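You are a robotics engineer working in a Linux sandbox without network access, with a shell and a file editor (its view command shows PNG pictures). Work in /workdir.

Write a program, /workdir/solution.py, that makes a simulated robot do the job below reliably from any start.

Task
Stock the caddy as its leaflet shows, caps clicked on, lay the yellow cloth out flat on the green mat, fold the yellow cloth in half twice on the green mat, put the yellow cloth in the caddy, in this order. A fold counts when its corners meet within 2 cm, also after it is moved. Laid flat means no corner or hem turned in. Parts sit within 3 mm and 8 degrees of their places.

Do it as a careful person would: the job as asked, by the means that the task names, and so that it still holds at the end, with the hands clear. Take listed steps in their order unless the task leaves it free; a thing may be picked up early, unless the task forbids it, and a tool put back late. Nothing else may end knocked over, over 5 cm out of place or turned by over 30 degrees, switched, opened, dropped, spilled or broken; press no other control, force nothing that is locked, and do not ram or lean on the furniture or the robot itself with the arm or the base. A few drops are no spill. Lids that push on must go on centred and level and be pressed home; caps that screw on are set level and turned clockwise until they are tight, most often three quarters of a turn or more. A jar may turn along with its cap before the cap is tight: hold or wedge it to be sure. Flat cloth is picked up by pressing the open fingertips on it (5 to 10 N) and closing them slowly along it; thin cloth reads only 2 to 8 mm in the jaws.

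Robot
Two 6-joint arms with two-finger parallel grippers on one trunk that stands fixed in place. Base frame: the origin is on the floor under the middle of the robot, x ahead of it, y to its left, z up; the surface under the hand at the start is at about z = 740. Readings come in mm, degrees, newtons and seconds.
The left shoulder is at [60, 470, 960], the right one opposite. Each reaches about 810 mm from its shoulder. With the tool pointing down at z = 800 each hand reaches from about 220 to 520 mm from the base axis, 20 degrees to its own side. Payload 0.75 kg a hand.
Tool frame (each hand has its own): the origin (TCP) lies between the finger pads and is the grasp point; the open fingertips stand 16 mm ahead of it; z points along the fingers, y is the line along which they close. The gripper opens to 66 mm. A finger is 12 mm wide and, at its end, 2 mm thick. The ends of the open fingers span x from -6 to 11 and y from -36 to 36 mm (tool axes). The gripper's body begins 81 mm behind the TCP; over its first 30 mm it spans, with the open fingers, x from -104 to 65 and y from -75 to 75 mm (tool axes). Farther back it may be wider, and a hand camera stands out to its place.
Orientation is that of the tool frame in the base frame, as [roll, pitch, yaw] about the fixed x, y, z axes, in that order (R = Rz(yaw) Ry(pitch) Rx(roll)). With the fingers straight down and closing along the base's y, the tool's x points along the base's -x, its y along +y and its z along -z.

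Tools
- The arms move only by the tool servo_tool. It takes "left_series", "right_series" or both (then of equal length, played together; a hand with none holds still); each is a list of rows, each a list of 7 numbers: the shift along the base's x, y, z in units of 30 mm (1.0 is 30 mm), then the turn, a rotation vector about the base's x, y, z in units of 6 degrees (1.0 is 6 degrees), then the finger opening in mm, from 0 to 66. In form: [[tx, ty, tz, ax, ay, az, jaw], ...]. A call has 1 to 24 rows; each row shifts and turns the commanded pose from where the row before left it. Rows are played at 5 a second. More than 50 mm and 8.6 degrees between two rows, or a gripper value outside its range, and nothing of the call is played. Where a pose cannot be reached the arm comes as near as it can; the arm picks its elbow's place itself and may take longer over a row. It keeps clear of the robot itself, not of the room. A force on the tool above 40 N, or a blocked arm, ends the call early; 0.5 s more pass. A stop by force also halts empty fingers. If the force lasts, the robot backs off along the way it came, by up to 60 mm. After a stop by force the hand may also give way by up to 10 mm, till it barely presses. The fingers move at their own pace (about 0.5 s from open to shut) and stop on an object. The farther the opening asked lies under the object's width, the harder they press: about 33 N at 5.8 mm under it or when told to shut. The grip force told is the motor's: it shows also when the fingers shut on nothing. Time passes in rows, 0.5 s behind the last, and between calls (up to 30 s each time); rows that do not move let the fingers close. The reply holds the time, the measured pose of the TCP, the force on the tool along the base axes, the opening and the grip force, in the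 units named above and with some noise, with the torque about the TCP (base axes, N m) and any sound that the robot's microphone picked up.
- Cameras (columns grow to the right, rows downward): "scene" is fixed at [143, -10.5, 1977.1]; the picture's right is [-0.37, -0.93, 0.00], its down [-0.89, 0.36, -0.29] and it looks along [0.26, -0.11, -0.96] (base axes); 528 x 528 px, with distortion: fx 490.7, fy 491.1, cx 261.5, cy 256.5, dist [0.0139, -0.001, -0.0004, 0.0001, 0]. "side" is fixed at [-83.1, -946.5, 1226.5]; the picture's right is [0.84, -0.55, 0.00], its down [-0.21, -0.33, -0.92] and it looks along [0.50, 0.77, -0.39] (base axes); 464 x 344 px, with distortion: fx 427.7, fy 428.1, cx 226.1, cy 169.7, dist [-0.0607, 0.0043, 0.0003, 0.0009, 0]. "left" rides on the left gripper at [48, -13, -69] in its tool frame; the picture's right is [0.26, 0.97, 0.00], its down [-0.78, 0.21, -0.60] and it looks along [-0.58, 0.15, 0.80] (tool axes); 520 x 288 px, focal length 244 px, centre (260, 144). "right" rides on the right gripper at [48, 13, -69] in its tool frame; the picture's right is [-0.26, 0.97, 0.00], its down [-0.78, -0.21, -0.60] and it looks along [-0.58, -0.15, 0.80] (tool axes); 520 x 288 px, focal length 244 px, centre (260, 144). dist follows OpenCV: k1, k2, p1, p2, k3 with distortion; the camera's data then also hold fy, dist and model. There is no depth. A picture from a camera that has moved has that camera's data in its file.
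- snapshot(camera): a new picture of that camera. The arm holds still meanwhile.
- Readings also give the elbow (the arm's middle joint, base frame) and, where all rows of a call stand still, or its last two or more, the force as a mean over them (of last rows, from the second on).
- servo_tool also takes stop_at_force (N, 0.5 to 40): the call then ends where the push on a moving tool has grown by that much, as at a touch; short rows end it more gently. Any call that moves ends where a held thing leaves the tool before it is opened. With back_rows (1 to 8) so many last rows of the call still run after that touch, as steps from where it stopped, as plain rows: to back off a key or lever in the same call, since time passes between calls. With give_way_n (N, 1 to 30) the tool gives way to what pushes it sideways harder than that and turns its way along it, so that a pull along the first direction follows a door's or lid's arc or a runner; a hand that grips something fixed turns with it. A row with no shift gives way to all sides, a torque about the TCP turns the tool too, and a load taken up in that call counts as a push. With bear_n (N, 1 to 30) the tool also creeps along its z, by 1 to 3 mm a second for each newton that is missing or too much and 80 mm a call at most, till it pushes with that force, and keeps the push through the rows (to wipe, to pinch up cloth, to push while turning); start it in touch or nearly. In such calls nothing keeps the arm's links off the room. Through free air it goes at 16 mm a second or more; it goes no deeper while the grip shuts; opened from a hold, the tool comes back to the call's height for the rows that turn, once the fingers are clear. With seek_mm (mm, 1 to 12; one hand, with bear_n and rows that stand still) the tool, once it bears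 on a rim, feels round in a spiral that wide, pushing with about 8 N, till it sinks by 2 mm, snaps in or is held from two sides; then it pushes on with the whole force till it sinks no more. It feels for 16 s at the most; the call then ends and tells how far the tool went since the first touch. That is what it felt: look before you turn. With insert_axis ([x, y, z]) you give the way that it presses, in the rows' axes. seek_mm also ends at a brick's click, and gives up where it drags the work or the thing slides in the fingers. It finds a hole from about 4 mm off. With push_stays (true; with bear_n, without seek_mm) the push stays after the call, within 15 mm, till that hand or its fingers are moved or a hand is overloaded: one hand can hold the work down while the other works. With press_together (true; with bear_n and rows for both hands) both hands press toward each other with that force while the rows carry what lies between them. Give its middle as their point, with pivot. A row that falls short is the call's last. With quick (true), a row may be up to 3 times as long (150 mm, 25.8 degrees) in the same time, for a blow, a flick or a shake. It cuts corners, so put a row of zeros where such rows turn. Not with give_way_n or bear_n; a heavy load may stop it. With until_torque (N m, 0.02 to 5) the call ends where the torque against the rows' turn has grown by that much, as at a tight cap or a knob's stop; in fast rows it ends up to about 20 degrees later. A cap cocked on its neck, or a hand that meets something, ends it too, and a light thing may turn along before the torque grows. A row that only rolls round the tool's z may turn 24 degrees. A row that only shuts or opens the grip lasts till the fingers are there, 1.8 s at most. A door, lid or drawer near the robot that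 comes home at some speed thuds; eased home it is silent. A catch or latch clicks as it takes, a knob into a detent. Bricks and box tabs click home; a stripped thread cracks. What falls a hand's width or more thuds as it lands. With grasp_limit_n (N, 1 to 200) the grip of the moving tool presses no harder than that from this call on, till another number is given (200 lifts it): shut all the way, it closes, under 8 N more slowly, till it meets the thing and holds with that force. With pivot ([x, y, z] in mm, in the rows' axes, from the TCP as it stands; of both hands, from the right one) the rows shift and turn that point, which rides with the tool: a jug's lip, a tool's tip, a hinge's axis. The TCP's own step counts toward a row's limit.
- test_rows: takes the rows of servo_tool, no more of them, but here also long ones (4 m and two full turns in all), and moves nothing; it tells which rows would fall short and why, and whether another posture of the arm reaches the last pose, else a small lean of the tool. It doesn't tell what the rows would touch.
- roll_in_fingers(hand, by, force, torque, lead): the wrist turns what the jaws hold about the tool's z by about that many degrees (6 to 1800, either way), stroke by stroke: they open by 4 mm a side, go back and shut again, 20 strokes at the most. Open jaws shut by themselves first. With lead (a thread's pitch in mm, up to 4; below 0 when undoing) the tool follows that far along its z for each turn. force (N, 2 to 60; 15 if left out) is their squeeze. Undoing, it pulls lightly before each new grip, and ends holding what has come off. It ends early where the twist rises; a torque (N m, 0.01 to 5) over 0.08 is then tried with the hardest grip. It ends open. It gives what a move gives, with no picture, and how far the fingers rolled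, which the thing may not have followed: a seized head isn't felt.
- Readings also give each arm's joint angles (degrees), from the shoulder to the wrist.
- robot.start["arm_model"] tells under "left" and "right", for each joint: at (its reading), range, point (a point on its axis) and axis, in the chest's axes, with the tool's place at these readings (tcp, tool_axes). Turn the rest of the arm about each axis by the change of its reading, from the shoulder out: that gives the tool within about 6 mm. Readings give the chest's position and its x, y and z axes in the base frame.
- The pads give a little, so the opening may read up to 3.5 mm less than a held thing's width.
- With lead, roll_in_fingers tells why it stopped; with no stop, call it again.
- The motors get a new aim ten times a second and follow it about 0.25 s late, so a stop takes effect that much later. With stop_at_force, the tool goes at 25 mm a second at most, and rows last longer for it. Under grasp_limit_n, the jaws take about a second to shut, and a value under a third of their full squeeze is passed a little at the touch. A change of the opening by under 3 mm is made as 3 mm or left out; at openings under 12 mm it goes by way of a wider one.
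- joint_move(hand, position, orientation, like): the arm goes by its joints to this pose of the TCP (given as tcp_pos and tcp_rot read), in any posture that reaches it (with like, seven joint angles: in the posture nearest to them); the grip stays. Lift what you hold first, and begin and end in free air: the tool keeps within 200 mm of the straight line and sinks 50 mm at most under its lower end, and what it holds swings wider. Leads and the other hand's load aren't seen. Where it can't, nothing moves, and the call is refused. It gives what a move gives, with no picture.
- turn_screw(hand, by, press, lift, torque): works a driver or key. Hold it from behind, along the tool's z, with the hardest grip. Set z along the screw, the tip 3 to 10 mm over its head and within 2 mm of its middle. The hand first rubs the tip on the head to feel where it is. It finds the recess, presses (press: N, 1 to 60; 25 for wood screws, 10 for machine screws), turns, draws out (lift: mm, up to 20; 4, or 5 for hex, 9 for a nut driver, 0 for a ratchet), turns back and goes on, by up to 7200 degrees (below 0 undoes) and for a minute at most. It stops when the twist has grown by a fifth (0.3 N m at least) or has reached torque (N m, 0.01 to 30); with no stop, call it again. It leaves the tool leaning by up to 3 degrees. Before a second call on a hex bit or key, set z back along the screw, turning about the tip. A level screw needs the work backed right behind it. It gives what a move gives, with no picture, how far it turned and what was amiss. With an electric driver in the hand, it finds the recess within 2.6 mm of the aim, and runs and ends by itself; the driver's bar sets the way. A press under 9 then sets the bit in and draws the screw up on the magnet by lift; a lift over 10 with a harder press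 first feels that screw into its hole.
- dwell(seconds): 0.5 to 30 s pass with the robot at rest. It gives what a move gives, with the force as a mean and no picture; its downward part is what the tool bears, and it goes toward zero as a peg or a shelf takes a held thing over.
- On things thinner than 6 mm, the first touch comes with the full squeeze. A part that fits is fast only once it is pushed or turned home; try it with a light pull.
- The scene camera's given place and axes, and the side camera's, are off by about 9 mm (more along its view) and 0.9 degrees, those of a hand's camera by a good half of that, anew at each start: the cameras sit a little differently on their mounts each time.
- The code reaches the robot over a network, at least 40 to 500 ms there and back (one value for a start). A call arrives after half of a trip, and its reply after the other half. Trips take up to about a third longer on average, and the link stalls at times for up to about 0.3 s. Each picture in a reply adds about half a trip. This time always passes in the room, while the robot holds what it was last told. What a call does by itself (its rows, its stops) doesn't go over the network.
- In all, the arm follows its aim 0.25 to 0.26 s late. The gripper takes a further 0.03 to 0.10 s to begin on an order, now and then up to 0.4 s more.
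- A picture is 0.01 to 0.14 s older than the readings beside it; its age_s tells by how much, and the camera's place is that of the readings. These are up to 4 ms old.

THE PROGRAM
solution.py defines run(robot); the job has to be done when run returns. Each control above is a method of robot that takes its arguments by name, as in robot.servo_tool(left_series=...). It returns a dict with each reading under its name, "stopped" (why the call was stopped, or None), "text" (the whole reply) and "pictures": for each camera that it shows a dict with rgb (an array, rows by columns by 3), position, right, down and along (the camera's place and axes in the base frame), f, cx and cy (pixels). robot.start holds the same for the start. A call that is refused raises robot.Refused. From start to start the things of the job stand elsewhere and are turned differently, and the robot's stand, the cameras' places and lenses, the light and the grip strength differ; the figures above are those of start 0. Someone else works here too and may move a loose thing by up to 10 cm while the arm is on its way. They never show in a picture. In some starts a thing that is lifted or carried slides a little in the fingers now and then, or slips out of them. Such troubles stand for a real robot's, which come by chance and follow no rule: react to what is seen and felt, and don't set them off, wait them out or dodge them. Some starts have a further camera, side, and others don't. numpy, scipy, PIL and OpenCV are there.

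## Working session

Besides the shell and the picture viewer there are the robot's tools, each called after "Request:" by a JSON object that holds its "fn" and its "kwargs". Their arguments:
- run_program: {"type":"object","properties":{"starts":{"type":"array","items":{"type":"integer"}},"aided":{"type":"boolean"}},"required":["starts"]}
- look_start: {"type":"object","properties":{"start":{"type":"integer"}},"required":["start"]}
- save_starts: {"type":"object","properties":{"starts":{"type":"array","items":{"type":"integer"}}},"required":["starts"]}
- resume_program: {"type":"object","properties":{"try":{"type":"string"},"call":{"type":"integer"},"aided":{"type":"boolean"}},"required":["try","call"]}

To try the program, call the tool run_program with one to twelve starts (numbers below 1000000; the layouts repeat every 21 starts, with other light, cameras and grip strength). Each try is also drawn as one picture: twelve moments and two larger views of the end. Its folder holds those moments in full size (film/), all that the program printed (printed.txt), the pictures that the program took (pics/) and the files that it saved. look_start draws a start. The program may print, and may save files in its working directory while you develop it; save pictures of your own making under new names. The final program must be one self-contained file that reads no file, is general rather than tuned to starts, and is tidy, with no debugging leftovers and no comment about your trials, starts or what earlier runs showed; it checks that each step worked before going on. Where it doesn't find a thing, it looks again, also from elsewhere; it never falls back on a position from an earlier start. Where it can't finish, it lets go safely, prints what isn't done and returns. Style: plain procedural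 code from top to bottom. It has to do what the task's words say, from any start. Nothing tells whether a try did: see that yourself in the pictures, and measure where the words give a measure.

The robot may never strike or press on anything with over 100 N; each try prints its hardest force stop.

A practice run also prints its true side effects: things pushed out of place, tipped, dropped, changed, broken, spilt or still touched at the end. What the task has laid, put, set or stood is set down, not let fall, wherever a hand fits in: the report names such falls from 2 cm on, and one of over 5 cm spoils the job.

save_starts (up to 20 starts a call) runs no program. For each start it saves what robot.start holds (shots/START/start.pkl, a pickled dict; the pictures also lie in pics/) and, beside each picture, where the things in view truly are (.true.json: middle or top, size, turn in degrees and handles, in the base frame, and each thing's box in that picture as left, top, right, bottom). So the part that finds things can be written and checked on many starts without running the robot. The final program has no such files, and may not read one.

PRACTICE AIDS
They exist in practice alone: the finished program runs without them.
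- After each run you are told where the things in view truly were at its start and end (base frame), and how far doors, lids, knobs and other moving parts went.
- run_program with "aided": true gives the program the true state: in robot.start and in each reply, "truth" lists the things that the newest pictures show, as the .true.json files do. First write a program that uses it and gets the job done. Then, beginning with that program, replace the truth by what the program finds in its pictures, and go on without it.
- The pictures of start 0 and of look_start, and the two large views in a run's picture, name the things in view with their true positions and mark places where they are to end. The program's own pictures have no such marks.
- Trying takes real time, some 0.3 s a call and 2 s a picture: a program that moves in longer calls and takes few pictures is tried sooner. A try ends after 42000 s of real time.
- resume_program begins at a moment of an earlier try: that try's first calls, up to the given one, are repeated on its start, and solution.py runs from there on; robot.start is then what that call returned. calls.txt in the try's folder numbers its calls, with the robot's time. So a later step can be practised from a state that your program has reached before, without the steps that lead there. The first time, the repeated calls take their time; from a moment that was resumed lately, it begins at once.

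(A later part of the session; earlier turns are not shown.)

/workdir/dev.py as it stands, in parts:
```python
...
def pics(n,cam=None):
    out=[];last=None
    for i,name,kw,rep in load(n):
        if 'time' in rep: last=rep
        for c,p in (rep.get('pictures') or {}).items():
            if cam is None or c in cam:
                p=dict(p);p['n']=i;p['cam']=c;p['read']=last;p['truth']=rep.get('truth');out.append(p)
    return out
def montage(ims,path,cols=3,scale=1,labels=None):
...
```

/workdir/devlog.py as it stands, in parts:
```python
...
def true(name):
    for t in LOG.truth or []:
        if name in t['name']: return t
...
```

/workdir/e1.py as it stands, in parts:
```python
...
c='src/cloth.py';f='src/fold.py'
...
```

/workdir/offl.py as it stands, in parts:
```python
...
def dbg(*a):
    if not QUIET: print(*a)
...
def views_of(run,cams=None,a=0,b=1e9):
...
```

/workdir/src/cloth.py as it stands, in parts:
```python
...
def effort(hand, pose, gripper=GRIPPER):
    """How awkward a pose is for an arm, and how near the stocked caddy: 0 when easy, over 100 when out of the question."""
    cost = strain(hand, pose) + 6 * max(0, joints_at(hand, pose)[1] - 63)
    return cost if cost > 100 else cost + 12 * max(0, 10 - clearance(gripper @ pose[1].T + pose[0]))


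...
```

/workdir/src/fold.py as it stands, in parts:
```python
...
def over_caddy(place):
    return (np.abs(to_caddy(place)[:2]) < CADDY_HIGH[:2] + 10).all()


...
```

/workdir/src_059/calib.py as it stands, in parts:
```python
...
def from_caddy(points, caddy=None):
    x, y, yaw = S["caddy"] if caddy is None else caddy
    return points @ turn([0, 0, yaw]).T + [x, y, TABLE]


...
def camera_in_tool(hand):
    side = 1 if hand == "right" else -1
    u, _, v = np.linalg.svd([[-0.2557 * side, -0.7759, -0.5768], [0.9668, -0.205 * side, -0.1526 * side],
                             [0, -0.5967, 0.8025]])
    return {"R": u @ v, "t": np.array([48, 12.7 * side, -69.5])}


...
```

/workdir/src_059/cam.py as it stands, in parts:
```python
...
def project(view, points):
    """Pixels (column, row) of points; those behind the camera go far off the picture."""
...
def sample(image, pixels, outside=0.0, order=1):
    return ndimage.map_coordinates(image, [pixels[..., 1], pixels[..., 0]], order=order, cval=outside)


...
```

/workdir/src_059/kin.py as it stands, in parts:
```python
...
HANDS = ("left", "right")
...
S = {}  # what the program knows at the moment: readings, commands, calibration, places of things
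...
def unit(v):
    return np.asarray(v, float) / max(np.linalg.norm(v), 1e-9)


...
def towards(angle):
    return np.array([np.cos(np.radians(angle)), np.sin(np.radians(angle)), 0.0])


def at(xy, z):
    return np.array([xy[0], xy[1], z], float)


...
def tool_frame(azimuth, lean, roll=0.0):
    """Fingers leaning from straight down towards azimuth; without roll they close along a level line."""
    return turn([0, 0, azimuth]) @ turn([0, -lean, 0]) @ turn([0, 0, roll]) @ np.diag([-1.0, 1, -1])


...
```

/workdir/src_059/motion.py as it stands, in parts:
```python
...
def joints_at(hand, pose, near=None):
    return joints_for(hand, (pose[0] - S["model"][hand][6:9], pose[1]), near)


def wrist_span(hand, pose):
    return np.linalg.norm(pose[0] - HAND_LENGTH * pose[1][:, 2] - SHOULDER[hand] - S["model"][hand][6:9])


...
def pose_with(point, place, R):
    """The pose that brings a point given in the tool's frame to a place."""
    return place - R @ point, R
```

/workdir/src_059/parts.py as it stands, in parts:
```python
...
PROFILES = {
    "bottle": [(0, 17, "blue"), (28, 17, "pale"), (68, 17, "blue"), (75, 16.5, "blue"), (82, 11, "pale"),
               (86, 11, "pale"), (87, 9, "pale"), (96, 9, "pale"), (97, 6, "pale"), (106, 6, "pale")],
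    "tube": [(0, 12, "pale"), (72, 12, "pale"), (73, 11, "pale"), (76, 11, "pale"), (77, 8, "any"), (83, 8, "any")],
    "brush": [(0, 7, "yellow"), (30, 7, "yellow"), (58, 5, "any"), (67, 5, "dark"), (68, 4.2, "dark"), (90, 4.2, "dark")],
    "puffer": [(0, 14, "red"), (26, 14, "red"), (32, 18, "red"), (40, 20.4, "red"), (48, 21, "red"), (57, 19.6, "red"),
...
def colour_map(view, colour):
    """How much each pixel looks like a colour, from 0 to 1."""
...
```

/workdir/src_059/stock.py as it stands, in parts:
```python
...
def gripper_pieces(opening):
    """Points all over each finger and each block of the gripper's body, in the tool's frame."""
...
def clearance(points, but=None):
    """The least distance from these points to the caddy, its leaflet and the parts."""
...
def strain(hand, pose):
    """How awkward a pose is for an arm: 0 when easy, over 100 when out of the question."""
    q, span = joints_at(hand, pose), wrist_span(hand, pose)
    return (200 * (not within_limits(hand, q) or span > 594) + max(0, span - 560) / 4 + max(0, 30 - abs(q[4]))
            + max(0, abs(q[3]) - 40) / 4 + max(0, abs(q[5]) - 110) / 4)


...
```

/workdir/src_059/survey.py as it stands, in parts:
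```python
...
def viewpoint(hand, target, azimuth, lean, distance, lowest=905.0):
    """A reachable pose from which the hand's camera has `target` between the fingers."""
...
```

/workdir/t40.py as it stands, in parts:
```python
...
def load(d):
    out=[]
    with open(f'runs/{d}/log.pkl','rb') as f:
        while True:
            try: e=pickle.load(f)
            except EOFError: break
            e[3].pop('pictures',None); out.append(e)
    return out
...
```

```bash
cd /workdir && python3 - <<'E'
import json,glob
for s in sorted(glob.glob('/workdir/shots/*'),key=lambda p:int(p.split('/')[-1]))[:22]:
    th={}
    for f in glob.glob(s+'/pics/*.true.json')+glob.glob(s+'/*.true.json'):
        d=json.load(open(f))
        for t in (d if isinstance(d,list) else d.get('things',d.get('truth',[]))): th[t['name']]=t
    m=[t for n,t in th.items() if 'green mat' in n]; c=[t for n,t in th.items() if 'caddy' in n and 'white' in n]
    if m: print(s.split('/')[-1],{k:v for k,v in m[0].items() if k not in('box','name')},c[0]['centre'])
E
cat cs.py cq.py; cat exp/f15.py
```

```text
0 {'top': [575.0, -34.0, 740.0], 'size': [997.0, 633.0], 'yaw': -90.0} [500.0, -310.0, 754.0]
1 {'top': [574.0, 16.0, 740.0], 'size': [997.0, 633.0], 'yaw': -90.0} [500.0, -260.0, 754.0]
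2 {'top': [574.0, 65.0, 740.0], 'size': [997.0, 633.0], 'yaw': -90.0} [500.0, -210.0, 754.0]
3 {'top': [624.0, 15.0, 740.0], 'size': [997.0, 633.0], 'yaw': -90.0} [550.0, -260.0, 754.0]
4 {'top': [574.0, 15.0, 740.0], 'size': [997.0, 633.0], 'yaw': -90.0} [500.0, -260.0, 754.0]
5 {'top': [574.0, 15.0, 740.0], 'size': [997.0, 633.0], 'yaw': -90.0} [500.0, -260.0, 754.0]
6 {'top': [574.0, 15.0, 740.0], 'size': [997.0, 633.0], 'yaw': -90.0} [500.0, -260.0, 754.0]
7 {'top': [574.0, 15.0, 740.0], 'size': [997.0, 633.0], 'yaw': -90.0} [500.0, -260.0, 754.0]
8 {'top': [574.0, 16.0, 740.0], 'size': [997.0, 633.0], 'yaw': -90.0} [500.0, -260.0, 754.0]
9 {'top': [574.0, 15.0, 740.0], 'size': [997.0, 633.0], 'yaw': -90.0} [500.0, -260.0, 754.0]
10 {'top': [574.0, 15.0, 740.0], 'size': [997.0, 633.0], 'yaw': -90.0} [500.0, -260.0, 754.0]
11 {'top': [574.0, 115.0, 740.0], 'size': [997.0, 633.0], 'yaw': -90.0} [500.0, -160.0, 754.0]
12 {'top': [574.0, 15.0, 740.0], 'size': [997.0, 633.0], 'yaw': -90.0} [500.0, -260.0, 754.0]
13 {'top': [574.0, 15.0, 740.0], 'size': [997.0, 633.0], 'yaw': -90.0} [500.0, -260.0, 754.0]
14 {'top': [574.0, 15.0, 740.0], 'size': [997.0, 633.0], 'yaw': -90.0} [500.0, -260.0, 754.0]
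15 {'top': [574.0, 15.0, 740.0], 'size': [997.0, 633.0], 'yaw': -90.0} [500.0, -260.0, 754.0]
16 {'top': [574.0, 15.0, 740.0], 'size': [997.0, 633.0], 'yaw': -90.0} [500.0, -260.0, 754.0]
19 {'top': [574.0, -35.0, 740.0], 'size': [997.0, 633.0], 'yaw': -90.0} [500.0, -310.0, 754.0]
import sys,re
f=open(f'/workdir/runs/{sys.argv[1]}_start{sys.argv[2]}/dbg.txt').read();a=int(sys.argv[3]) if len(sys.argv)>3 else 0;b=int(sys.argv[4]) if len(sys.argv)>4 else 1e9
f=re.sub(r'\n(?!\[\d+ \d+s\])',' ',f)
for l in f.split('\n'):
    m=re.match(r'\[(\d+) (\d+)s\] (.*)',l)
    if not m or not a<=int(m[1])<=b or m[3].startswith(('calib','w ')): continue
    t=re.sub(r'\s+',' ',re.sub(r'STOP.*?(held thing|joint \d|stretched|other arm|body|limit at \d+|blocked).*',r'STOP \1',m[3]).replace('array','').replace('[ ','[').replace(',','').replace("'",'').replace('np.float64','')).replace('[ ','[').replace('] [','|').strip()
    print(m[1],t[:230])
import sys,re,subprocess
for st in sys.argv[2:]:
    out=subprocess.run(['python3','cs.py',sys.argv[1],st],capture_output=True,text=True).stdout.split('\n')
    print('== start',st); line=''
    for l in out:
        m=re.match(r'(\d+) (see \d+|gave up|FOLD\d|END|hang|laid) (\[\[.*\]\]) ([\d.]+) ([\d.]+)',l)
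        if m:
            if line: print(line)
            z=[int(c.split()[2])-740 for c in m[3].strip('[]').split('|')]
            line=f'{m[1]} {m[2]} {m[4]} top{float(m[5])-740:.0f} '+(str(z) if m[2].startswith(('see','gave')) else m[3])
        elif ' area ' in l: line+=' fl'+l.split()[4]
        elif ' hem ' in l: line+=' hem '+'/'.join(l.split()[2:4])
        elif ' pinch ' in l: line+=' '+' '.join(a[0].upper()+b for a,b in re.findall(r'(left|right) \(\[.*?\]\) ([\d.]+)',l))
        elif ' slid ' in l: line+=' slid'
        elif 'STOP' in l and 'held thing' not in l: line+=' STOP'
        elif 'stretched' in l: line+=' str'+l.split()[-1]
        elif ' lost ' in l and l.split()[-1]!='0': line+=' lost'+l.split()[-1]
        elif ' width ' in l or 'transfer' in l or 'fold' in l: line+=' '+' '.join(l.split()[1:])
    print(line)
def see():
    views, middle = find_cloth(); chart = cloth_chart(views, middle, FLAT); outline=outline_of(chart); corners,flaw=rectangle_of(outline); tips,gaps=corner_tips(outline,corners)
    report("see"); dbg("  area", round(area_of(chart), 2), "flaw", round(flaw, 1), sides_of(corners).round(), sides_of(tips).min().round(), gaps.round())
    return views,middle,chart,corners
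def run(robot):
    restore(robot); S['leeway']=99
    for far,over in ((0,0),(1,0),(0,0),(1,1),(0,0)):
        views,middle,chart,corners=see()
        keep=sorted(corners,key=lambda c:c[0])
        lift_and_lay(views,middle,chart,keep[:2] if far else keep[2:],False,bool(over))
    see()
```

```bash
cd /workdir; cat t77.py; for s in 42 65 69 75 78 79 80 83; do echo == $s; python3 cs.py 054 $s | grep -E "FOLD2|TOP|LOW |STROKE|END|scooped|pinch \[\(right|laid|hang" | cut -c1-150; done
```

```text
from offl import *
import sys
run=sys.argv[1];ns=[int(x) for x in sys.argv[2:]]
P=pics(run,['left','right'])
ims=[];lab=[]
for p in P:
    if p['n'] in ns:
        ims.append(cv2.resize(p['rgb'][:,100:460],None,fx=1.25,fy=1.25,interpolation=cv2.INTER_CUBIC));lab.append(str(p['n'])+p['cam'])
montage(ims,'v/a.jpg',cols=4,labels=lab)
== 42
125 STOP held thing
174 FOLD2 [[408 274 749|414 258 741|399 269 744|407 279 748]] 0.28 760.0 [65.9 65.7]
179 LOW [[408 274 749|414 258 741|399 269 744|407 279 748]] 0.28 760.0 [65.9 65.7]
184 TOP [[408 274 749|414 258 741|399 269 744|407 279 748]] 0.28 760.0 [65.9 65.7]
193 scooped [5.6 7.3 2.8]
195 pinch [(right ([338.6 151.5 753.1]) 4.2)]
198 hang [[536 -64 750|538 -71 741|527 -62 746|536 -61 749]] 0.21 828.0 [65.9 4.2]
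201 laid [[558 -265 754|555 -269 745|548 -261 751|557 -261 753]] 0.24 794.0 [65.9 4.2]
209 FOLD2 [[557 -265 754|555 -269 745|548 -261 751|557 -261 753]] 0.26 768.0 [65.9 65.9]
214 TOP [[557 -265 754|555 -269 745|548 -261 751|557 -261 753]] 0.26 768.0 [65.9 65.9]
225 STROKE [[555 -251 754|553 -254 745|545 -247 751|554 -246 753]] 0.26 765.0 [65.9 65.9]
236 STROKE [[548 -237 754|547 -241 745|538 -235 751|547 -233 753]] 0.26 765.0 [65.9 65.7]
241 TOP [[548 -237 754|547 -241 745|538 -235 751|547 -233 753]] 0.26 765.0 [65.9 65.7]
244 END [[548 -237 754|547 -241 745|538 -235 751|547 -233 753]] 0.26 765.0 [65.9 65.7]
== 65
100 STOP held thing
301 FOLD2 [[427 262 742|411 250 741|420 265 755|405 255 745]] 0.25 768.0 [65.5 65.5]
306 LOW [[427 262 742|411 250 741|420 265 755|405 255 745]] 0.25 768.0 [65.5 65.5]
311 TOP [[427 262 742|411 250 741|420 265 755|405 255 745]] 0.25 768.0 [65.5 65.5]
320 scooped [1.5 8.7 1. ]
322 pinch [(right ([351.9 144.7 752.6]) 4.7)]
325 hang [[529 44 742|512 30 741|525 43 746|511 34 745]] 0.21 822.0 [65.5 4.3]
328 laid [[548 -160 751|547 -164 745|547 -163 761|540 -167 751]] 0.23 798.0 [65.5 4.3]
336 FOLD2 [[548 -160 751|547 -164 745|546 -163 761|540 -167 750]] 0.26 765.0 [65.5 65.5]
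341 TOP [[548 -160 751|547 -164 745|546 -163 761|540 -167 750]] 0.26 765.0 [65.5 65.5]
352 STROKE [[544 -148 749|543 -152 745|542 -152 761|536 -156 750]] 0.27 764.0 [65.5 65.9]
363 STROKE [[542 -133 749|540 -138 745|539 -138 761|533 -142 749]] 0.26 764.0 [65.5 65.9]
368 TOP [[542 -133 749|540 -138 745|539 -138 761|533 -142 749]] 0.26 764.0 [65.5 65.9]
371 END [[542 -133 749|540 -138 745|539 -138 761|533 -142 749]] 0.26 764.0 [65.5 65.9]
== 69
123 STOP held thing
155 STOP limit at 40
309 STOP stretched
334 FOLD2 [[427 262 741|427 266 744|419 278 745|431 255 744]] 0.27 766.0 [66.0 66.0]
339 LOW [[427 262 741|427 266 744|419 278 745|431 255 744]] 0.27 766.0 [66.0 66.0]
344 TOP [[427 262 741|427 266 744|419 278 745|431 255 744]] 0.27 766.0 [66.0 66.0]
353 scooped [0.3 8.8 -0. ]
355 pinch [(right ([356.1 144.1 752.7]) 10.8)]
358 hang [[522 9 741|526 0 746|512 17 748|527 3 745]] 0.22 825.0 [66.0 10.8]
361 laid [[549 -193 747|551 -203 751|539 -182 753|550 -197 752]] 0.26 791.0 [66.0 10.7]
369 FOLD2 [[548 -192 747|551 -202 750|539 -181 752|550 -196 751]] 0.27 770.0 [66.0 65.7]
374 TOP [[548 -192 747|551 -202 750|539 -181 752|550 -196 751]] 0.27 770.0 [66.0 65.7]
385 STROKE [[550 -179 746|553 -188 750|540 -168 752|551 -183 751]] 0.27 769.0 [66.0 66.0]
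396 STROKE [[546 -166 747|550 -175 750|537 -155 753|549 -170 751]] 0.27 769.0 [66.0 66.0]
401 TOP [[546 -166 747|550 -175 750|537 -155 753|549 -170 751]] 0.27 769.0 [66.0 66.0]
404 END [[546 -166 747|550 -175 750|537 -155 753|549 -170 751]] 0.27 769.0 [66.0 66.0]
== 75
209 FOLD2 [[416 261 741|405 269 745|403 271 757|427 98 741]] 0.3 772.0 [65.9 65.4]
214 LOW [[416 261 741|405 269 745|403 271 757|427 98 741]] 0.3 772.0 [65.9 65.4]
219 TOP [[416 261 741|405 269 745|403 271 757|427 98 741]] 0.3 772.0 [65.9 65.4]
228 scooped [1.1 8.4 0.2]
230 pinch [(right ([341.9 116. 750. ]) 2.6)]
233 hang [[492 36 741|480 43 745|475 45 754|522 -109 746]] 0.24 826.0 [65.9 2.2]
236 laid [[542 -181 745|531 -170 749|526 -167 758|561 -320 745]] 0.28 793.0 [65.9 2.2]
244 FOLD2 [[542 -181 745|531 -170 749|527 -167 758|561 -319 745]] 0.28 791.0 [65.9 65.9]
249 TOP [[542 -181 745|531 -170 749|527 -167 758|561 -319 745]] 0.28 791.0 [65.9 65.9]
260 STROKE [[542 -171 745|532 -160 749|528 -160 759|561 -310 745]] 0.28 786.0 [65.9 65.9]
271 STROKE [[542 -165 745|531 -159 749|529 -159 758|561 -304 745]] 0.29 775.0 [65.9 65.9]
276 TOP [[542 -165 745|531 -159 749|529 -159 758|561 -304 745]] 0.29 775.0 [65.9 65.9]
279 END [[542 -165 745|531 -159 749|529 -159 758|561 -304 745]] 0.29 775.0 [65.9 65.9]
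== 78
350 FOLD2 [[437 257 741|444 147 741|428 270 748|409 272 742]] 0.32 784.0 [66.1 65.7]
355 LOW [[437 257 741|444 147 741|428 270 748|409 272 742]] 0.32 784.0 [66.1 65.7]
360 TOP [[437 257 741|444 147 741|428 270 748|409 272 742]] 0.32 784.0 [66.1 65.7]
369 scooped [2.1 7.1 1.2]
371 pinch [(right ([362.9 113.1 753.9]) 2.3)]
374 hang [[504 28 741|523 -83 749|491 37 745|472 37 743]] 0.27 821.0 [66.1 2.3]
377 laid [[552 -183 745|554 -287 745|541 -169 750|524 -164 750]] 0.31 792.0 [66.1 2.3]
385 FOLD2 [[553 -184 745|557 -287 745|541 -169 750|524 -164 749]] 0.31 779.0 [66.1 65.7]
390 TOP [[553 -184 745|557 -287 745|541 -169 750|524 -164 749]] 0.31 779.0 [66.1 65.7]
401 STROKE [[549 -171 745|562 -275 745|538 -164 750|522 -164 746]] 0.31 777.0 [66.1 66.1]
412 STROKE [[549 -164 745|566 -274 745|540 -164 752|522 -164 746]] 0.3 778.0 [66.1 65.7]
417 TOP [[549 -164 745|566 -274 745|540 -164 752|522 -164 746]] 0.3 778.0 [66.1 65.7]
420 END [[549 -164 745|566 -274 745|540 -164 752|522 -164 746]] 0.3 778.0 [66.1 65.7]
== 79
30 STOP joint 5
181 STOP held thing
214 STOP held thing
263 FOLD2 [[407 282 758|431 253 752|427 265 741|416 258 751]] 0.26 767.0 [65.9 65.9]
268 LOW [[407 282 758|431 253 752|427 265 741|416 258 751]] 0.26 767.0 [65.9 65.9]
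273 TOP [[407 282 758|431 253 752|427 265 741|416 258 751]] 0.26 767.0 [65.9 65.9]
282 scooped [4.7 7.1 1.5]
284 pinch [(right ([350.8 146.5 753.4]) 3.5)]
287 hang [[506 10 749|533 -17 749|528 -3 741|523 -17 748]] 0.21 828.0 [65.9 3.5]
290 laid [[528 -189 752|554 -220 753|549 -204 745|544 -218 757]] 0.24 799.0 [65.9 3.5]
298 FOLD2 [[528 -189 751|554 -219 753|549 -204 745|543 -217 756]] 0.26 771.0 [65.9 65.6]
303 TOP [[528 -189 751|554 -219 753|549 -204 745|543 -217 756]] 0.26 771.0 [65.9 65.6]
314 STROKE [[523 -174 752|552 -202 753|545 -187 745|542 -201 757]] 0.26 771.0 [65.9 65.9]
325 STROKE [[521 -165 752|551 -190 753|543 -176 745|543 -190 758]] 0.26 771.0 [65.9 65.9]
330 TOP [[521 -165 752|551 -190 753|543 -176 745|543 -190 758]] 0.26 771.0 [65.9 65.9]
333 END [[521 -165 752|551 -190 753|543 -176 745|543 -190 758]] 0.26 771.0 [65.9 65.9]
== 80
114 STOP held thing
271 FOLD2 [[425 265 741|412 263 752|420 276 757|428 262 741]] 0.26 762.0 [66.1 65.4]
276 LOW [[425 265 741|412 263 752|420 276 757|428 262 741]] 0.26 762.0 [66.1 65.4]
281 TOP [[425 265 741|412 263 752|420 276 757|428 262 741]] 0.26 762.0 [66.1 65.4]
290 scooped [1.8 9.6 -1.1]
292 pinch [(right ([351.1 146.9 752.2]) 10.3)]
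295 hang [[515 -2 741|513 -14 750|511 2 755|518 -4 742]] 0.21 825.0 [66.1 10.3]
298 laid [[547 -204 745|545 -215 752|542 -194 755|549 -203 746]] 0.24 792.0 [66.1 10.3]
307 FOLD2 [[547 -202 745|543 -213 753|541 -193 755|548 -201 746]] 0.25 771.0 [66.1 66.1]
== 83
88 STOP held thing
110 STOP held thing
181 STOP other arm
225 STOP held thing
257 pinch [(right ([350.2 -141.8 738.9]) 2.5)]
363 FOLD2 [[434 268 741|434 281 744|431 279 746|419 256 743]] 0.24 761.0 [65.5 65.5]
368 LOW [[434 268 741|434 281 744|431 279 746|419 256 743]] 0.24 761.0 [65.5 65.5]
373 TOP [[434 268 741|434 281 744|431 279 746|419 256 743]] 0.24 761.0 [65.5 65.5]
382 scooped [-0.4 8.7 0.3]
384 pinch [(right ([361.4 149. 753.7]) 4.8)]
387 hang [[538 -1 741|538 1 746|540 -4 747|524 -14 743]] 0.21 821.0 [65.5 4.6]
390 laid [[560 -206 745|562 -204 750|562 -209 751|545 -217 746]] 0.24 790.0 [65.5 4.6]
398 FOLD2 [[560 -205 745|562 -204 750|562 -209 751|544 -217 746]] 0.26 763.0 [65.5 65.8]
403 TOP [[560 -205 745|562 -204 750|562 -209 751|544 -217 746]] 0.26 763.0 [65.5 65.8]
414 STROKE [[558 -192 745|560 -190 750|560 -195 751|543 -204 746]] 0.26 763.0 [65.5 65.5]
425 STROKE [[553 -175 745|555 -174 750|555 -179 751|540 -189 746]] 0.26 763.0 [65.5 66.0]
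430 TOP [[553 -175 745|555 -174 750|555 -179 751|540 -189 746]] 0.26 763.0 [65.5 66.0]
433 END [[553 -175 745|555 -174 750|555 -179 751|540 -189 746]] 0.26 763.0 [65.5 66.0]
```

```bash
cd /workdir && cat > t82.py <<'E'
from offl import *
import sys
ims=[];lab=[]
for a in sys.argv[1:]:
    run,n=a.split('@');n=int(n)
    P=[p for p in pics('runs/'+run,['left','right']) if n-2<=p['n']<=n]
    p=P[-1]
    ims.append(cv2.resize(p['rgb'][20:260,130:430],None,fx=1.6,fy=1.6,interpolation=cv2.INTER_CUBIC));lab.append(a)
montage(ims,'v/a.jpg',cols=3,labels=lab)
E
python3 t82.py 054_start42@214 054_start65@341 054_start69@374 054_start79@303 054_start83@403 054_start80@281
```

```text
(no output)
```

View /workdir/v/a.jpg

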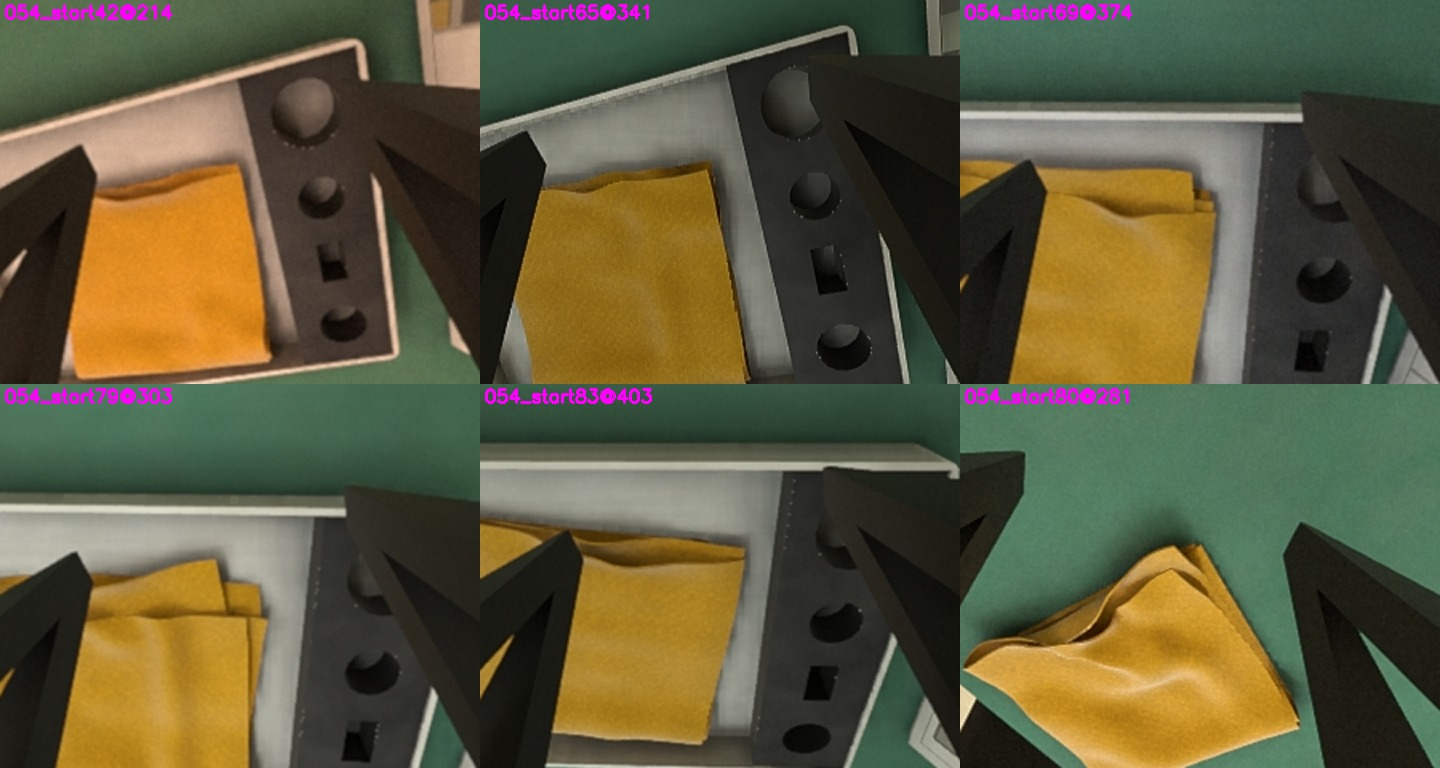

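```bash
cd /workdir && cat t81.py; for s in 42 65 69 79 83; do python3 cs.py 054 $s | grep peer | tail -2; done; cat dev.py | head -60
```

```text
from offl import *
import sys,re
ims=[];lab=[]
for run in sys.argv[1:]:
    txt=open('runs/'+run+'/dbg.txt').read()
    n=int(re.findall(r'\[(\d+) \d+s\] FOLD2',txt)[-1])
    V,K=views_of('runs/'+run,None,n-9,n)
    i=max(k for k,v in enumerate(V) if v['name']=='scene');V=V[i:]
    mid=from_caddy(TRAY_MIDDLE)
    W=[into_caddy(v) for v in V]
    ch=cloth_chart(W,mid,(10+TRAY_MIDDLE[2],));o=outline_of(ch);c,fl=rectangle_of(o)
    print(run,[v['name'] for v in V],round(fl,1),sides_of(c).round())
    for v in V:
        im=v['rgb'].copy();dots(im,project(v,o+14*UP),r=0.6);u=project(v,mid).astype(int)
        im=cv2.copyMakeBorder(im,150,150,150,150,cv2.BORDER_CONSTANT)[u[1]+50:u[1]+250,u[0]+50:u[0]+250]
        ims.append(cv2.resize(im,None,fx=2,fy=2));lab.append(run+v['name'])
montage(ims,'v/a.jpg',cols=4,labels=lab)
209 peer right 49 [565. -221. 892.|-0.2 -0.3 -0.9] 165
236 peer right 49 [565. -221. 892.|-0.2 -0.3 -0.9] 165
336 peer right 61 [558. -144. 899.|-0.2 -0.2 -1. ] 165
363 peer right 61 [558. -144. 899.|-0.2 -0.2 -1. ] 165
369 peer right 49 [536. -155. 845.|-0.1 -0.4 -0.9] 115
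396 peer right 49 [536. -155. 845.|-0.1 -0.4 -0.9] 115
298 peer right 48 [534. -164. 845.|-0.1 -0.4 -0.9] 115
325 peer right 48 [534. -164. 845.|-0.1 -0.4 -0.9] 115
398 peer right 57 [543. -162. 837.|-0. -0.5 -0.8] 115
425 peer right 57 [543. -162. 837.|-0. -0.5 -0.8] 115
import pickle,glob,numpy as np,cv2
np.set_printoptions(precision=2,suppress=True,linewidth=200)
def rundir(n):
    return glob.glob('/workdir/runs/%03d_*'%int(n))[0] if str(n).isdigit() else n
def load(n):
    out=[]
    with open(rundir(n)+'/log.pkl','rb') as f:
        while True:
            try: out.append(pickle.load(f))
            except Exception: break
    return out
def pics(n,cam=None):
    out=[];last=None
    for i,name,kw,rep in load(n):
        if 'time' in rep: last=rep
        for c,p in (rep.get('pictures') or {}).items():
            if cam is None or c in cam:
                p=dict(p);p['n']=i;p['cam']=c;p['read']=last;p['truth']=rep.get('truth');out.append(p)
    return out
def montage(ims,path,cols=3,scale=1,labels=None):
    o=[]
    h=max(i.shape[0] for i in ims);w=max(i.shape[1] for i in ims)
    for k,im in enumerate(ims):
        if im.ndim==2: im=np.dstack([im]*3)
        b=np.zeros((h,w,3),np.uint8);b[:im.shape[0],:im.shape[1]]=im
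        b=cv2.resize(b,None,fx=scale,fy=scale,interpolation=cv2.INTER_CUBIC if scale>1 else cv2.INTER_AREA)
        b=np.ascontiguousarray(b[:,:,::-1])
        if labels: cv2.putText(b,str(labels[k]),(4,18),0,0.6,(255,0,255),2)
        o.append(b)
    while len(o)%cols:o.append(np.zeros_like(o[0]))
    cv2.imwrite(path,np.vstack([np.hstack(o[i:i+cols]) for i in range(0,len(o),cols)]),[cv2.IMWRITE_JPEG_QUALITY,92])
def up(p):
    return np.ascontiguousarray(p['rgb'][::-1,::-1]) if p['cam'] in('left','right') else p['rgb'].copy()
def tr(p,name):
    for t in (p.get('truth') or []):
        if name in t['name']: return t
```

```bash
cd /workdir && cat > t83.py <<'E'
# collect pad views (FOLD2 looks, in caddy or on mat) -> padviews.pkl
from offl import *
import sys,re,glob
out=[]
for run in sorted(glob.glob('runs/05[034]_*')):
    if not os.path.exists(run+'/dbg.txt'): continue
    txt=re.sub(r'\n(?!\[\d+ \d+s\])',' ',open(run+'/dbg.txt').read())
    ms=re.findall(r'\[(\d+) \d+s\] (FOLD2|TOP) (\[\[.*?\]\])',txt)
    if not ms: continue
    V,K=views_of(run,None,int(ms[0][0])-12,1e9)
    st={k:v for k,v in S.items() if k not in('robot',)}
    for n,tag,c in ms:
        n=int(n)
        if tag=='FOLD2':
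            W=[v for v in V if n-9<=v['n']<=n]; i=max(k for k,v in enumerate(W) if v['name']=='scene');W=W[i:]
        else: W=[v for v in V if n-2<=v['n']<=n and v['name'] in HANDS][-1:]
        for v in W: v.pop('raw',None); v.pop('truth',None); v.pop('chain',None)
        out.append(dict(run=run[5:],n=n,tag=tag,c=np.array(eval(c),float),views=W,S=dict(caddy=S['caddy'].copy(),gain=S['gain'],front=S['front'],model=S['model'],leaflet=S['leaflet'])))
    print(run,len(out),flush=True)
pickle.dump(out,open('padviews.pkl','wb'))
E
time python3 t83.py | tail -3; ls -la padviews.pkl
```

```text
runs/054_start79 77
runs/054_start80 80
runs/054_start83 85
-rw-r--r-- 1 agent agent 284525597 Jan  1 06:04 padviews.pkl
real	0m5.997s
user	0m4.463s
sys	0m1.687s
```

```bash
cd /workdir && cat > t84.py <<'E'
from offl import *
import sys
D=pickle.load(open('padviews.pkl','rb'))
def ortho(v,c,z,half=60,cell=0.5):
    st=np.arange(-half,half,cell)
    P=np.dstack([*np.meshgrid(c[0]+st,c[1]-st),np.full((len(st),)*2,z)])
    return cv2.remap(v['rgb'],project(v,P).astype(np.float32),None,cv2.INTER_CUBIC)
ims=[];lab=[]
for d in D:
    S.update(d['S'])
    c=d['c'];m=c.mean(0)
    if d['tag']!='FOLD2' or not over_caddy(m): continue
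    sp=np.linalg.norm(c[:,None]-c,axis=2).max()
    if sp>60: continue
    hv=[v for v in d['views'] if v['name'] in HANDS]
    for v in hv[-2:]:
        ims.append(ortho(v,m-[20,20,0],752));lab.append('%s %s %d'%(d['run'].replace('_start',':'),v['name'][0],sp))
print(len(ims))
a=int(sys.argv[1]);montage(ims[a:a+24],'v/a.jpg',cols=6,labels=lab[a:a+24])
E
python3 t84.py 0
```

```text
58
```

View /workdir/v/a.jpg

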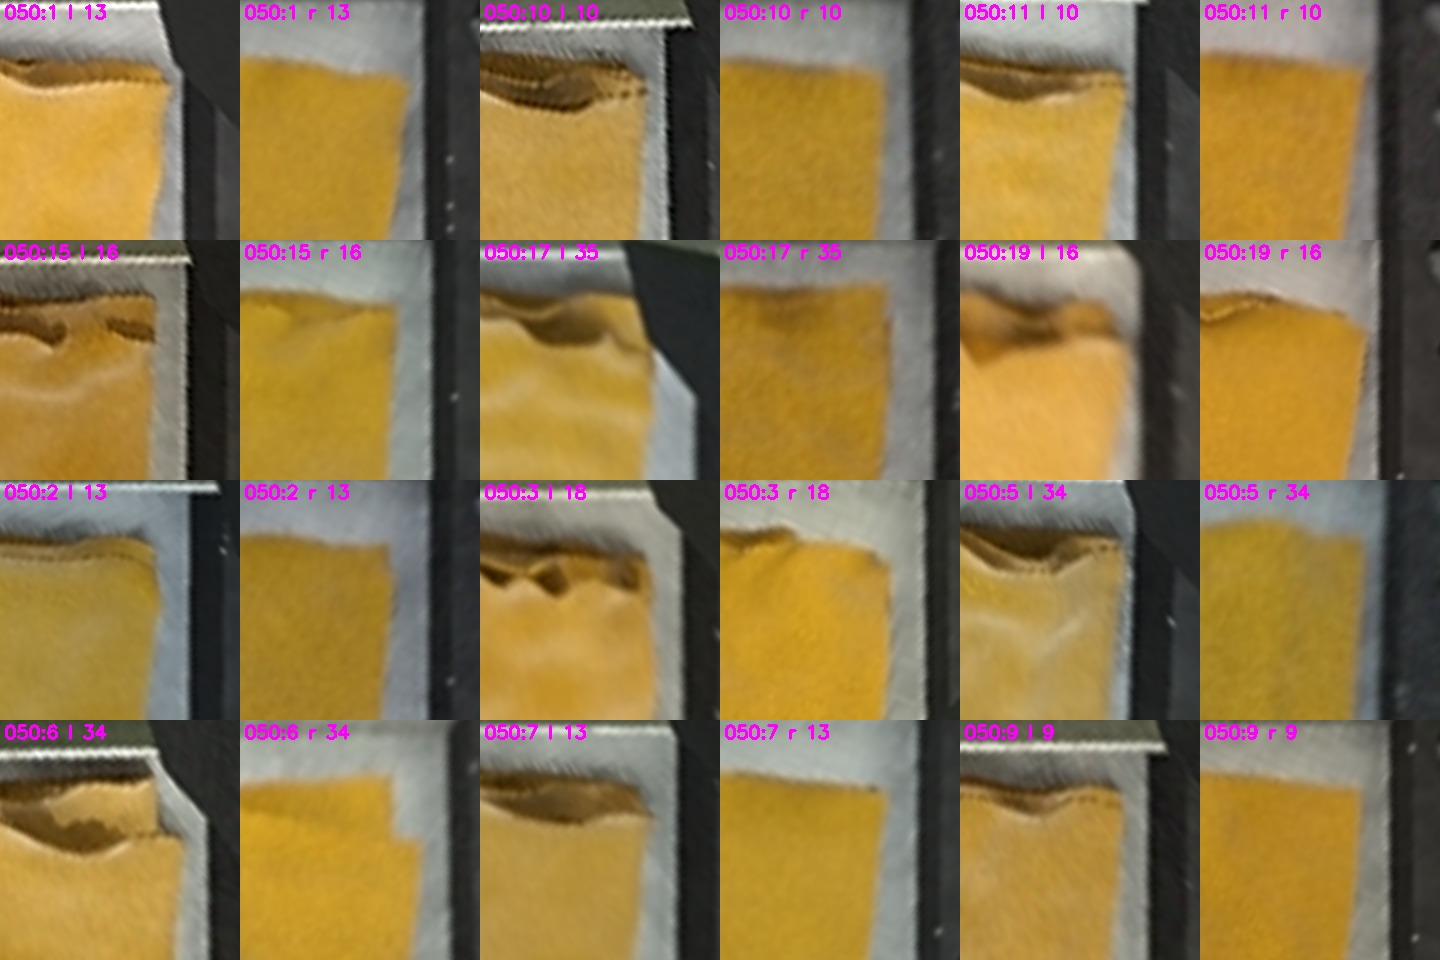

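```bash
cd /workdir && sed -i "s/for v in hv\[-2:\]:/for v in [v for v in hv if v['name']=='left'][-1:]:/" t84.py && python3 t84.py 12
```

```text
29
```

View /workdir/v/a.jpg

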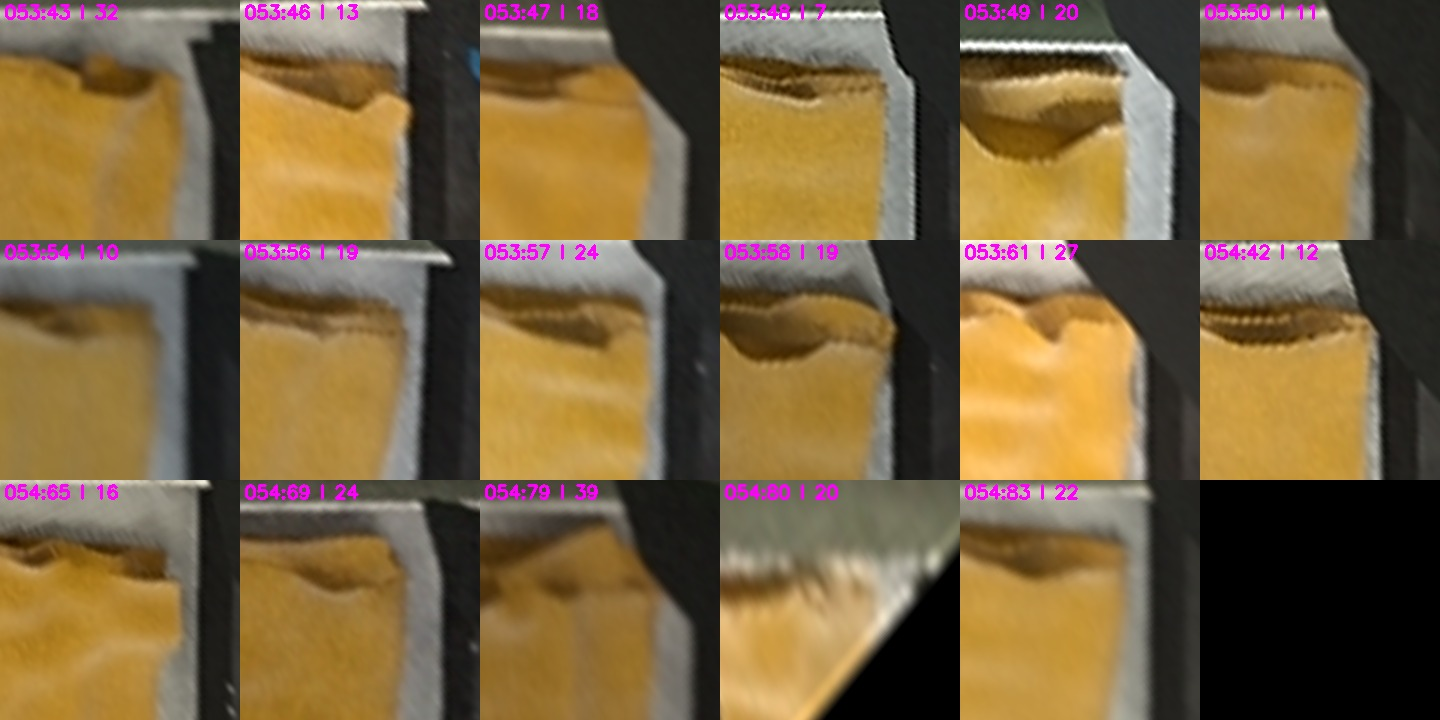

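```bash
cd /workdir && cat > t85.py <<'E'
from offl import *
import sys
D=pickle.load(open('padviews.pkl','rb'))
S.update(D[-1]['S']);S.update(feet={},seated=list(PROFILES))
for cx,cy in ((500,-310),(500,-260),(550,-260),(500,-160)):
    S['caddy']=np.array([cx,cy,0.]);S['leaflet']=cx+158
    for az,lean in ((-45,-15),(-60,-15),(-60,-8),(-75,-12),(-75,-5),(-90,-12)):
        t=from_caddy(np.array([35.,45,12]))
        pose=viewpoint('right',t,az,lean,220,885)
        print(cx,cy,az,lean,pose[0].round(),(pose[1]@camera_in_tool('right')['R'][:,2]).round(2),joints_at('right',pose).round(),round(effort('right',pose)),round(wrist_span('right',pose)),round(clearance(np.vstack(gripper_pieces(66))@pose[1].T+pose[0])))
E
python3 t85.py
```

```text
500 -310 -45 -15 [ 514. -212.  887.] [ 0.14 -0.36 -0.92] [24. 42. 60. 14. 84. 67.] 0 552 52
500 -310 -60 -15 [ 528. -208.  887.] [ 0.04 -0.38 -0.92] [24. 42. 59. 15. 81. 81.] 0 553 41
500 -310 -60 -8 [ 519. -188.  890.] [ 0.1  -0.47 -0.87] [29. 42. 59.  8. 80. 87.] 0 554 57
500 -310 -75 -12 [ 542. -196.  895.] [-0.04 -0.42 -0.9 ] [25. 43. 56. 12. 79. 98.] 0 561 41
500 -310 -75 -5 [ 538. -180.  886.] [-0.02 -0.53 -0.85] [ 30.  46.  52.   5.  81. 104.] 2 569 49
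500 -310 -90 -12 [ 560. -201.  895.] [-0.15 -0.4  -0.9 ] [ 25.  44.  54.  11.  77. 113.] 2 565 30
500 -260 -45 -15 [ 514. -162.  887.] [ 0.14 -0.36 -0.92] [29. 48. 49. 14. 88. 73.] 3 574 52
500 -260 -60 -15 [ 528. -158.  887.] [ 0.04 -0.38 -0.92] [28. 48. 48. 15. 84. 87.] 4 575 41
500 -260 -60 -8 [430.  69. 885.] [ 0.32 -0.86 -0.41] [ 63.  71.  11. -27. 113. 115.] 285 709 196
500 -260 -75 -12 [508.  72. 878.] [ 0.09 -0.91 -0.41] [ 57.  72.  11. -25. 116. 124.] 309 771 142
500 -260 -75 -5 [506.  96. 883.] [ 0.09 -0.92 -0.39] [ 58.  72.  11. -25. 117. 125.] 315 792 146
500 -260 -90 -12 [583.  69. 878.] [-0.15 -0.9  -0.41] [ 51.  72.  11. -21. 119. 134.] 330 831 55
550 -260 -45 -15 [424.  12. 880.] [ 0.52 -0.74 -0.42] [ 62.  70.  11. -29. 106. 100.] 260 633 134
550 -260 -60 -15 [489.  46. 880.] [ 0.31 -0.85 -0.42] [ 58.  71.  11. -27. 110. 111.] 287 717 176
550 -260 -60 -8 [480.  69. 885.] [ 0.32 -0.86 -0.41] [ 59.  71.  11. -28. 111. 112.] 291 733 196
550 -260 -75 -12 [558.  72. 878.] [ 0.09 -0.91 -0.41] [ 53.  72.  11. -25. 114. 122.] 317 800 142
550 -260 -75 -5 [556.  96. 883.] [ 0.09 -0.92 -0.39] [ 55.  72.  11. -26. 115. 122.] 322 820 146
550 -260 -90 -12 [633.  69. 878.] [-0.15 -0.9  -0.41] [ 48.  73.  11. -22. 118. 131.] 338 864 55
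500 -160 -45 -15 [374. 112. 880.] [ 0.52 -0.74 -0.42] [ 69.  71.  11. -28. 109. 108.] 283 703 134
500 -160 -60 -15 [439. 146. 880.] [ 0.31 -0.85 -0.42] [ 65.  72.  11. -26. 113. 118.] 309 780 176
500 -160 -60 -8 [430. 169. 885.] [ 0.32 -0.86 -0.41] [ 66.  72.  11. -26. 114. 119.] 313 799 196
500 -160 -75 -12 [508. 172. 878.] [ 0.09 -0.91 -0.41] [ 60.  72.  11. -23. 117. 128.] 335 856 142
500 -160 -75 -5 [506. 196. 883.] [ 0.09 -0.92 -0.39] [ 61.  72.  11. -24. 118. 129.] 341 878 146
500 -160 -90 -12 [583. 169. 878.] [-0.15 -0.9  -0.41] [ 55.  73.  11. -19. 120. 139.] 354 910 55
```

```bash
cd /workdir && cat > t85.py <<'E'
from offl import *
import sys
D=pickle.load(open('padviews.pkl','rb'))
S.update(D[-1]['S']);S.update(feet={},seated=list(PROFILES))
def best(target,wanted):
    options = []
    for hand, azimuth, lean, distance in product(HANDS, range(-150, 31, 15), range(-35, 26, 10), (200, 250, 310)):
        camera, R = camera_in_tool(hand), tool_frame(azimuth, lean)
        pose = pose_with(camera["t"] + distance * camera["R"][:, 2], target, R)
        options.append((70 * np.linalg.norm(R @ camera["R"][:, 2] - unit(wanted)) + distance / 8 + strain(hand, pose), hand, azimuth,lean,distance,pose))
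    return sorted(((o[0] + effort(o[1], o[-1]),)+o[1:] for o in sorted(options, key=lambda o: o[0])[:60]),key=lambda o:o[0])
for cx,cy in ((500,-310),(500,-260),(550,-260),(500,-210),(500,-160)):
    S['caddy']=np.array([cx,cy,0.]);S['leaflet']=cx+158
    for o in best(from_caddy(np.array([30.,45,12])),[0,-1,-2])[:3]:
        pose=o[-1];h=o[1]
        print(cx,cy,round(o[0]),o[1:5],pose[0].round(),(pose[1]@camera_in_tool(h)['R'][:,2]).round(2),joints_at(h,pose).round(),round(wrist_span(h,pose)),round(clearance(np.vstack(gripper_pieces(66))@pose[1].T+pose[0])))
E
time python3 t85.py
```

```text
500 -310 31 ('right', -60, -15, 200) [ 525. -220.  857.] [ 0.04 -0.38 -0.92] [23. 42. 65. 15. 75. 78.] 540 23
500 -310 32 ('right', -75, -5, 200) [ 532. -203.  849.] [-0.02 -0.53 -0.85] [ 28.  44.  63.   5.  72. 101.] 545 22
500 -310 32 ('right', -75, -15, 200) [ 536. -220.  857.] [-0.06 -0.38 -0.92] [22. 42. 66. 16. 71. 92.] 537 13
500 -260 31 ('right', -60, -15, 200) [ 525. -170.  857.] [ 0.04 -0.38 -0.92] [27. 47. 56. 15. 78. 84.] 561 23
500 -260 32 ('right', -75, -15, 200) [ 536. -170.  857.] [-0.06 -0.38 -0.92] [27. 46. 57. 15. 74. 98.] 558 13
500 -260 35 ('right', -60, -5, 200) [ 516. -155.  849.] [ 0.12 -0.51 -0.85] [33. 47. 56.  5. 76. 92.] 560 36
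550 -260 58 ('right', -45, -5, 200) [ 551. -161.  849.] [ 0.25 -0.46 -0.85] [31. 57. 37.  5. 87. 75.] 591 48
550 -260 59 ('right', -90, -35, 200) [ 598. -212.  865.] [-0.15 -0.01 -0.99] [15. 50. 56. 36. 69. 93.] 561 8
550 -260 60 ('right', -30, 5, 200) [ 524. -162.  837.] [ 0.48 -0.45 -0.75] [35. 47. 59. -5. 72. 67.] 555 52
500 -210 43 ('right', -75, -15, 200) [ 536. -120.  857.] [-0.06 -0.38 -0.92] [ 31.  54.  44.  15.  79. 104.] 582 13
500 -210 44 ('right', -60, -15, 200) [ 525. -120.  857.] [ 0.04 -0.38 -0.92] [32. 55. 41. 15. 84. 90.] 585 23
500 -210 48 ('right', -75, -25, 200) [ 541. -139.  863.] [-0.1  -0.22 -0.97] [26. 50. 52. 25. 75. 95.] 568 8
500 -160 58 ('right', -90, -35, 200) [ 548. -112.  865.] [-0.15 -0.01 -0.99] [ 27.  47.  61.  36.  60. 102.] 550 8
500 -160 59 ('right', -75, -25, 200) [541. -89. 863.] [-0.1  -0.22 -0.97] [ 31.  58.  36.  24.  80. 103.] 592 8
500 -160 62 ('right', -105, -35, 200) [ 548. -117.  865.] [-0.15  0.03 -0.99] [ 28.  41.  72.  35.  47. 113.] 523 13
real	0m0.752s
user	0m0.805s
sys	0m0.153s
```

```bash
cd /workdir && cat > t86.py <<'E'
from offl import *
import sys
D=pickle.load(open('padviews.pkl','rb'))
def lag_of(view, corner, across, along, show=None):
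    us, vs = np.arange(-50, 26.0), np.arange(-55, 26.0)
    pixels = project(view, corner + us[:, None, None] * across + vs[:, None] * along)
    cloth = sample(colour_map(view, "cloth"), pixels) > 0.4
    shade = np.log(ndimage.gaussian_filter(sample(view["rgb"][..., :2].mean(2), pixels) + 5, (1.5, 0.5)))
    seam = ndimage.grey_closing(shade, (1, 9)) - shade
    im=np.dstack([sample(view['rgb'][...,c],pixels) for c in range(3)]).astype(np.uint8)
    return im,cloth,seam
ims=[];lab=[]
for d in D:
    S.update(d['S'])
    c=d['c'];m=c.mean(0)
    if d['tag']!='TOP': continue
    sp=np.linalg.norm(c[:,None]-c,axis=2).max()
    if sp>60: continue
    v=d['views'][0]
    im,cloth,seam=lag_of(v,at(m,752 if over_caddy(m) else 748),towards(0),towards(90))
    f=lambda a: cv2.resize(np.ascontiguousarray(np.swapaxes(a,0,1)[::-1]),None,fx=2.3,fy=2.3,interpolation=cv2.INTER_NEAREST)
    ims+= [f(im),f(np.dstack([np.clip(seam*900,0,255),np.clip(seam*900,0,255),cloth*120]).astype(np.uint8))];lab+=['%s %d'%(d['run'][9:],sp),'']
montage(ims,'v/a.jpg',cols=8,labels=lab)
E
python3 t86.py
```

```text
(no output)
```

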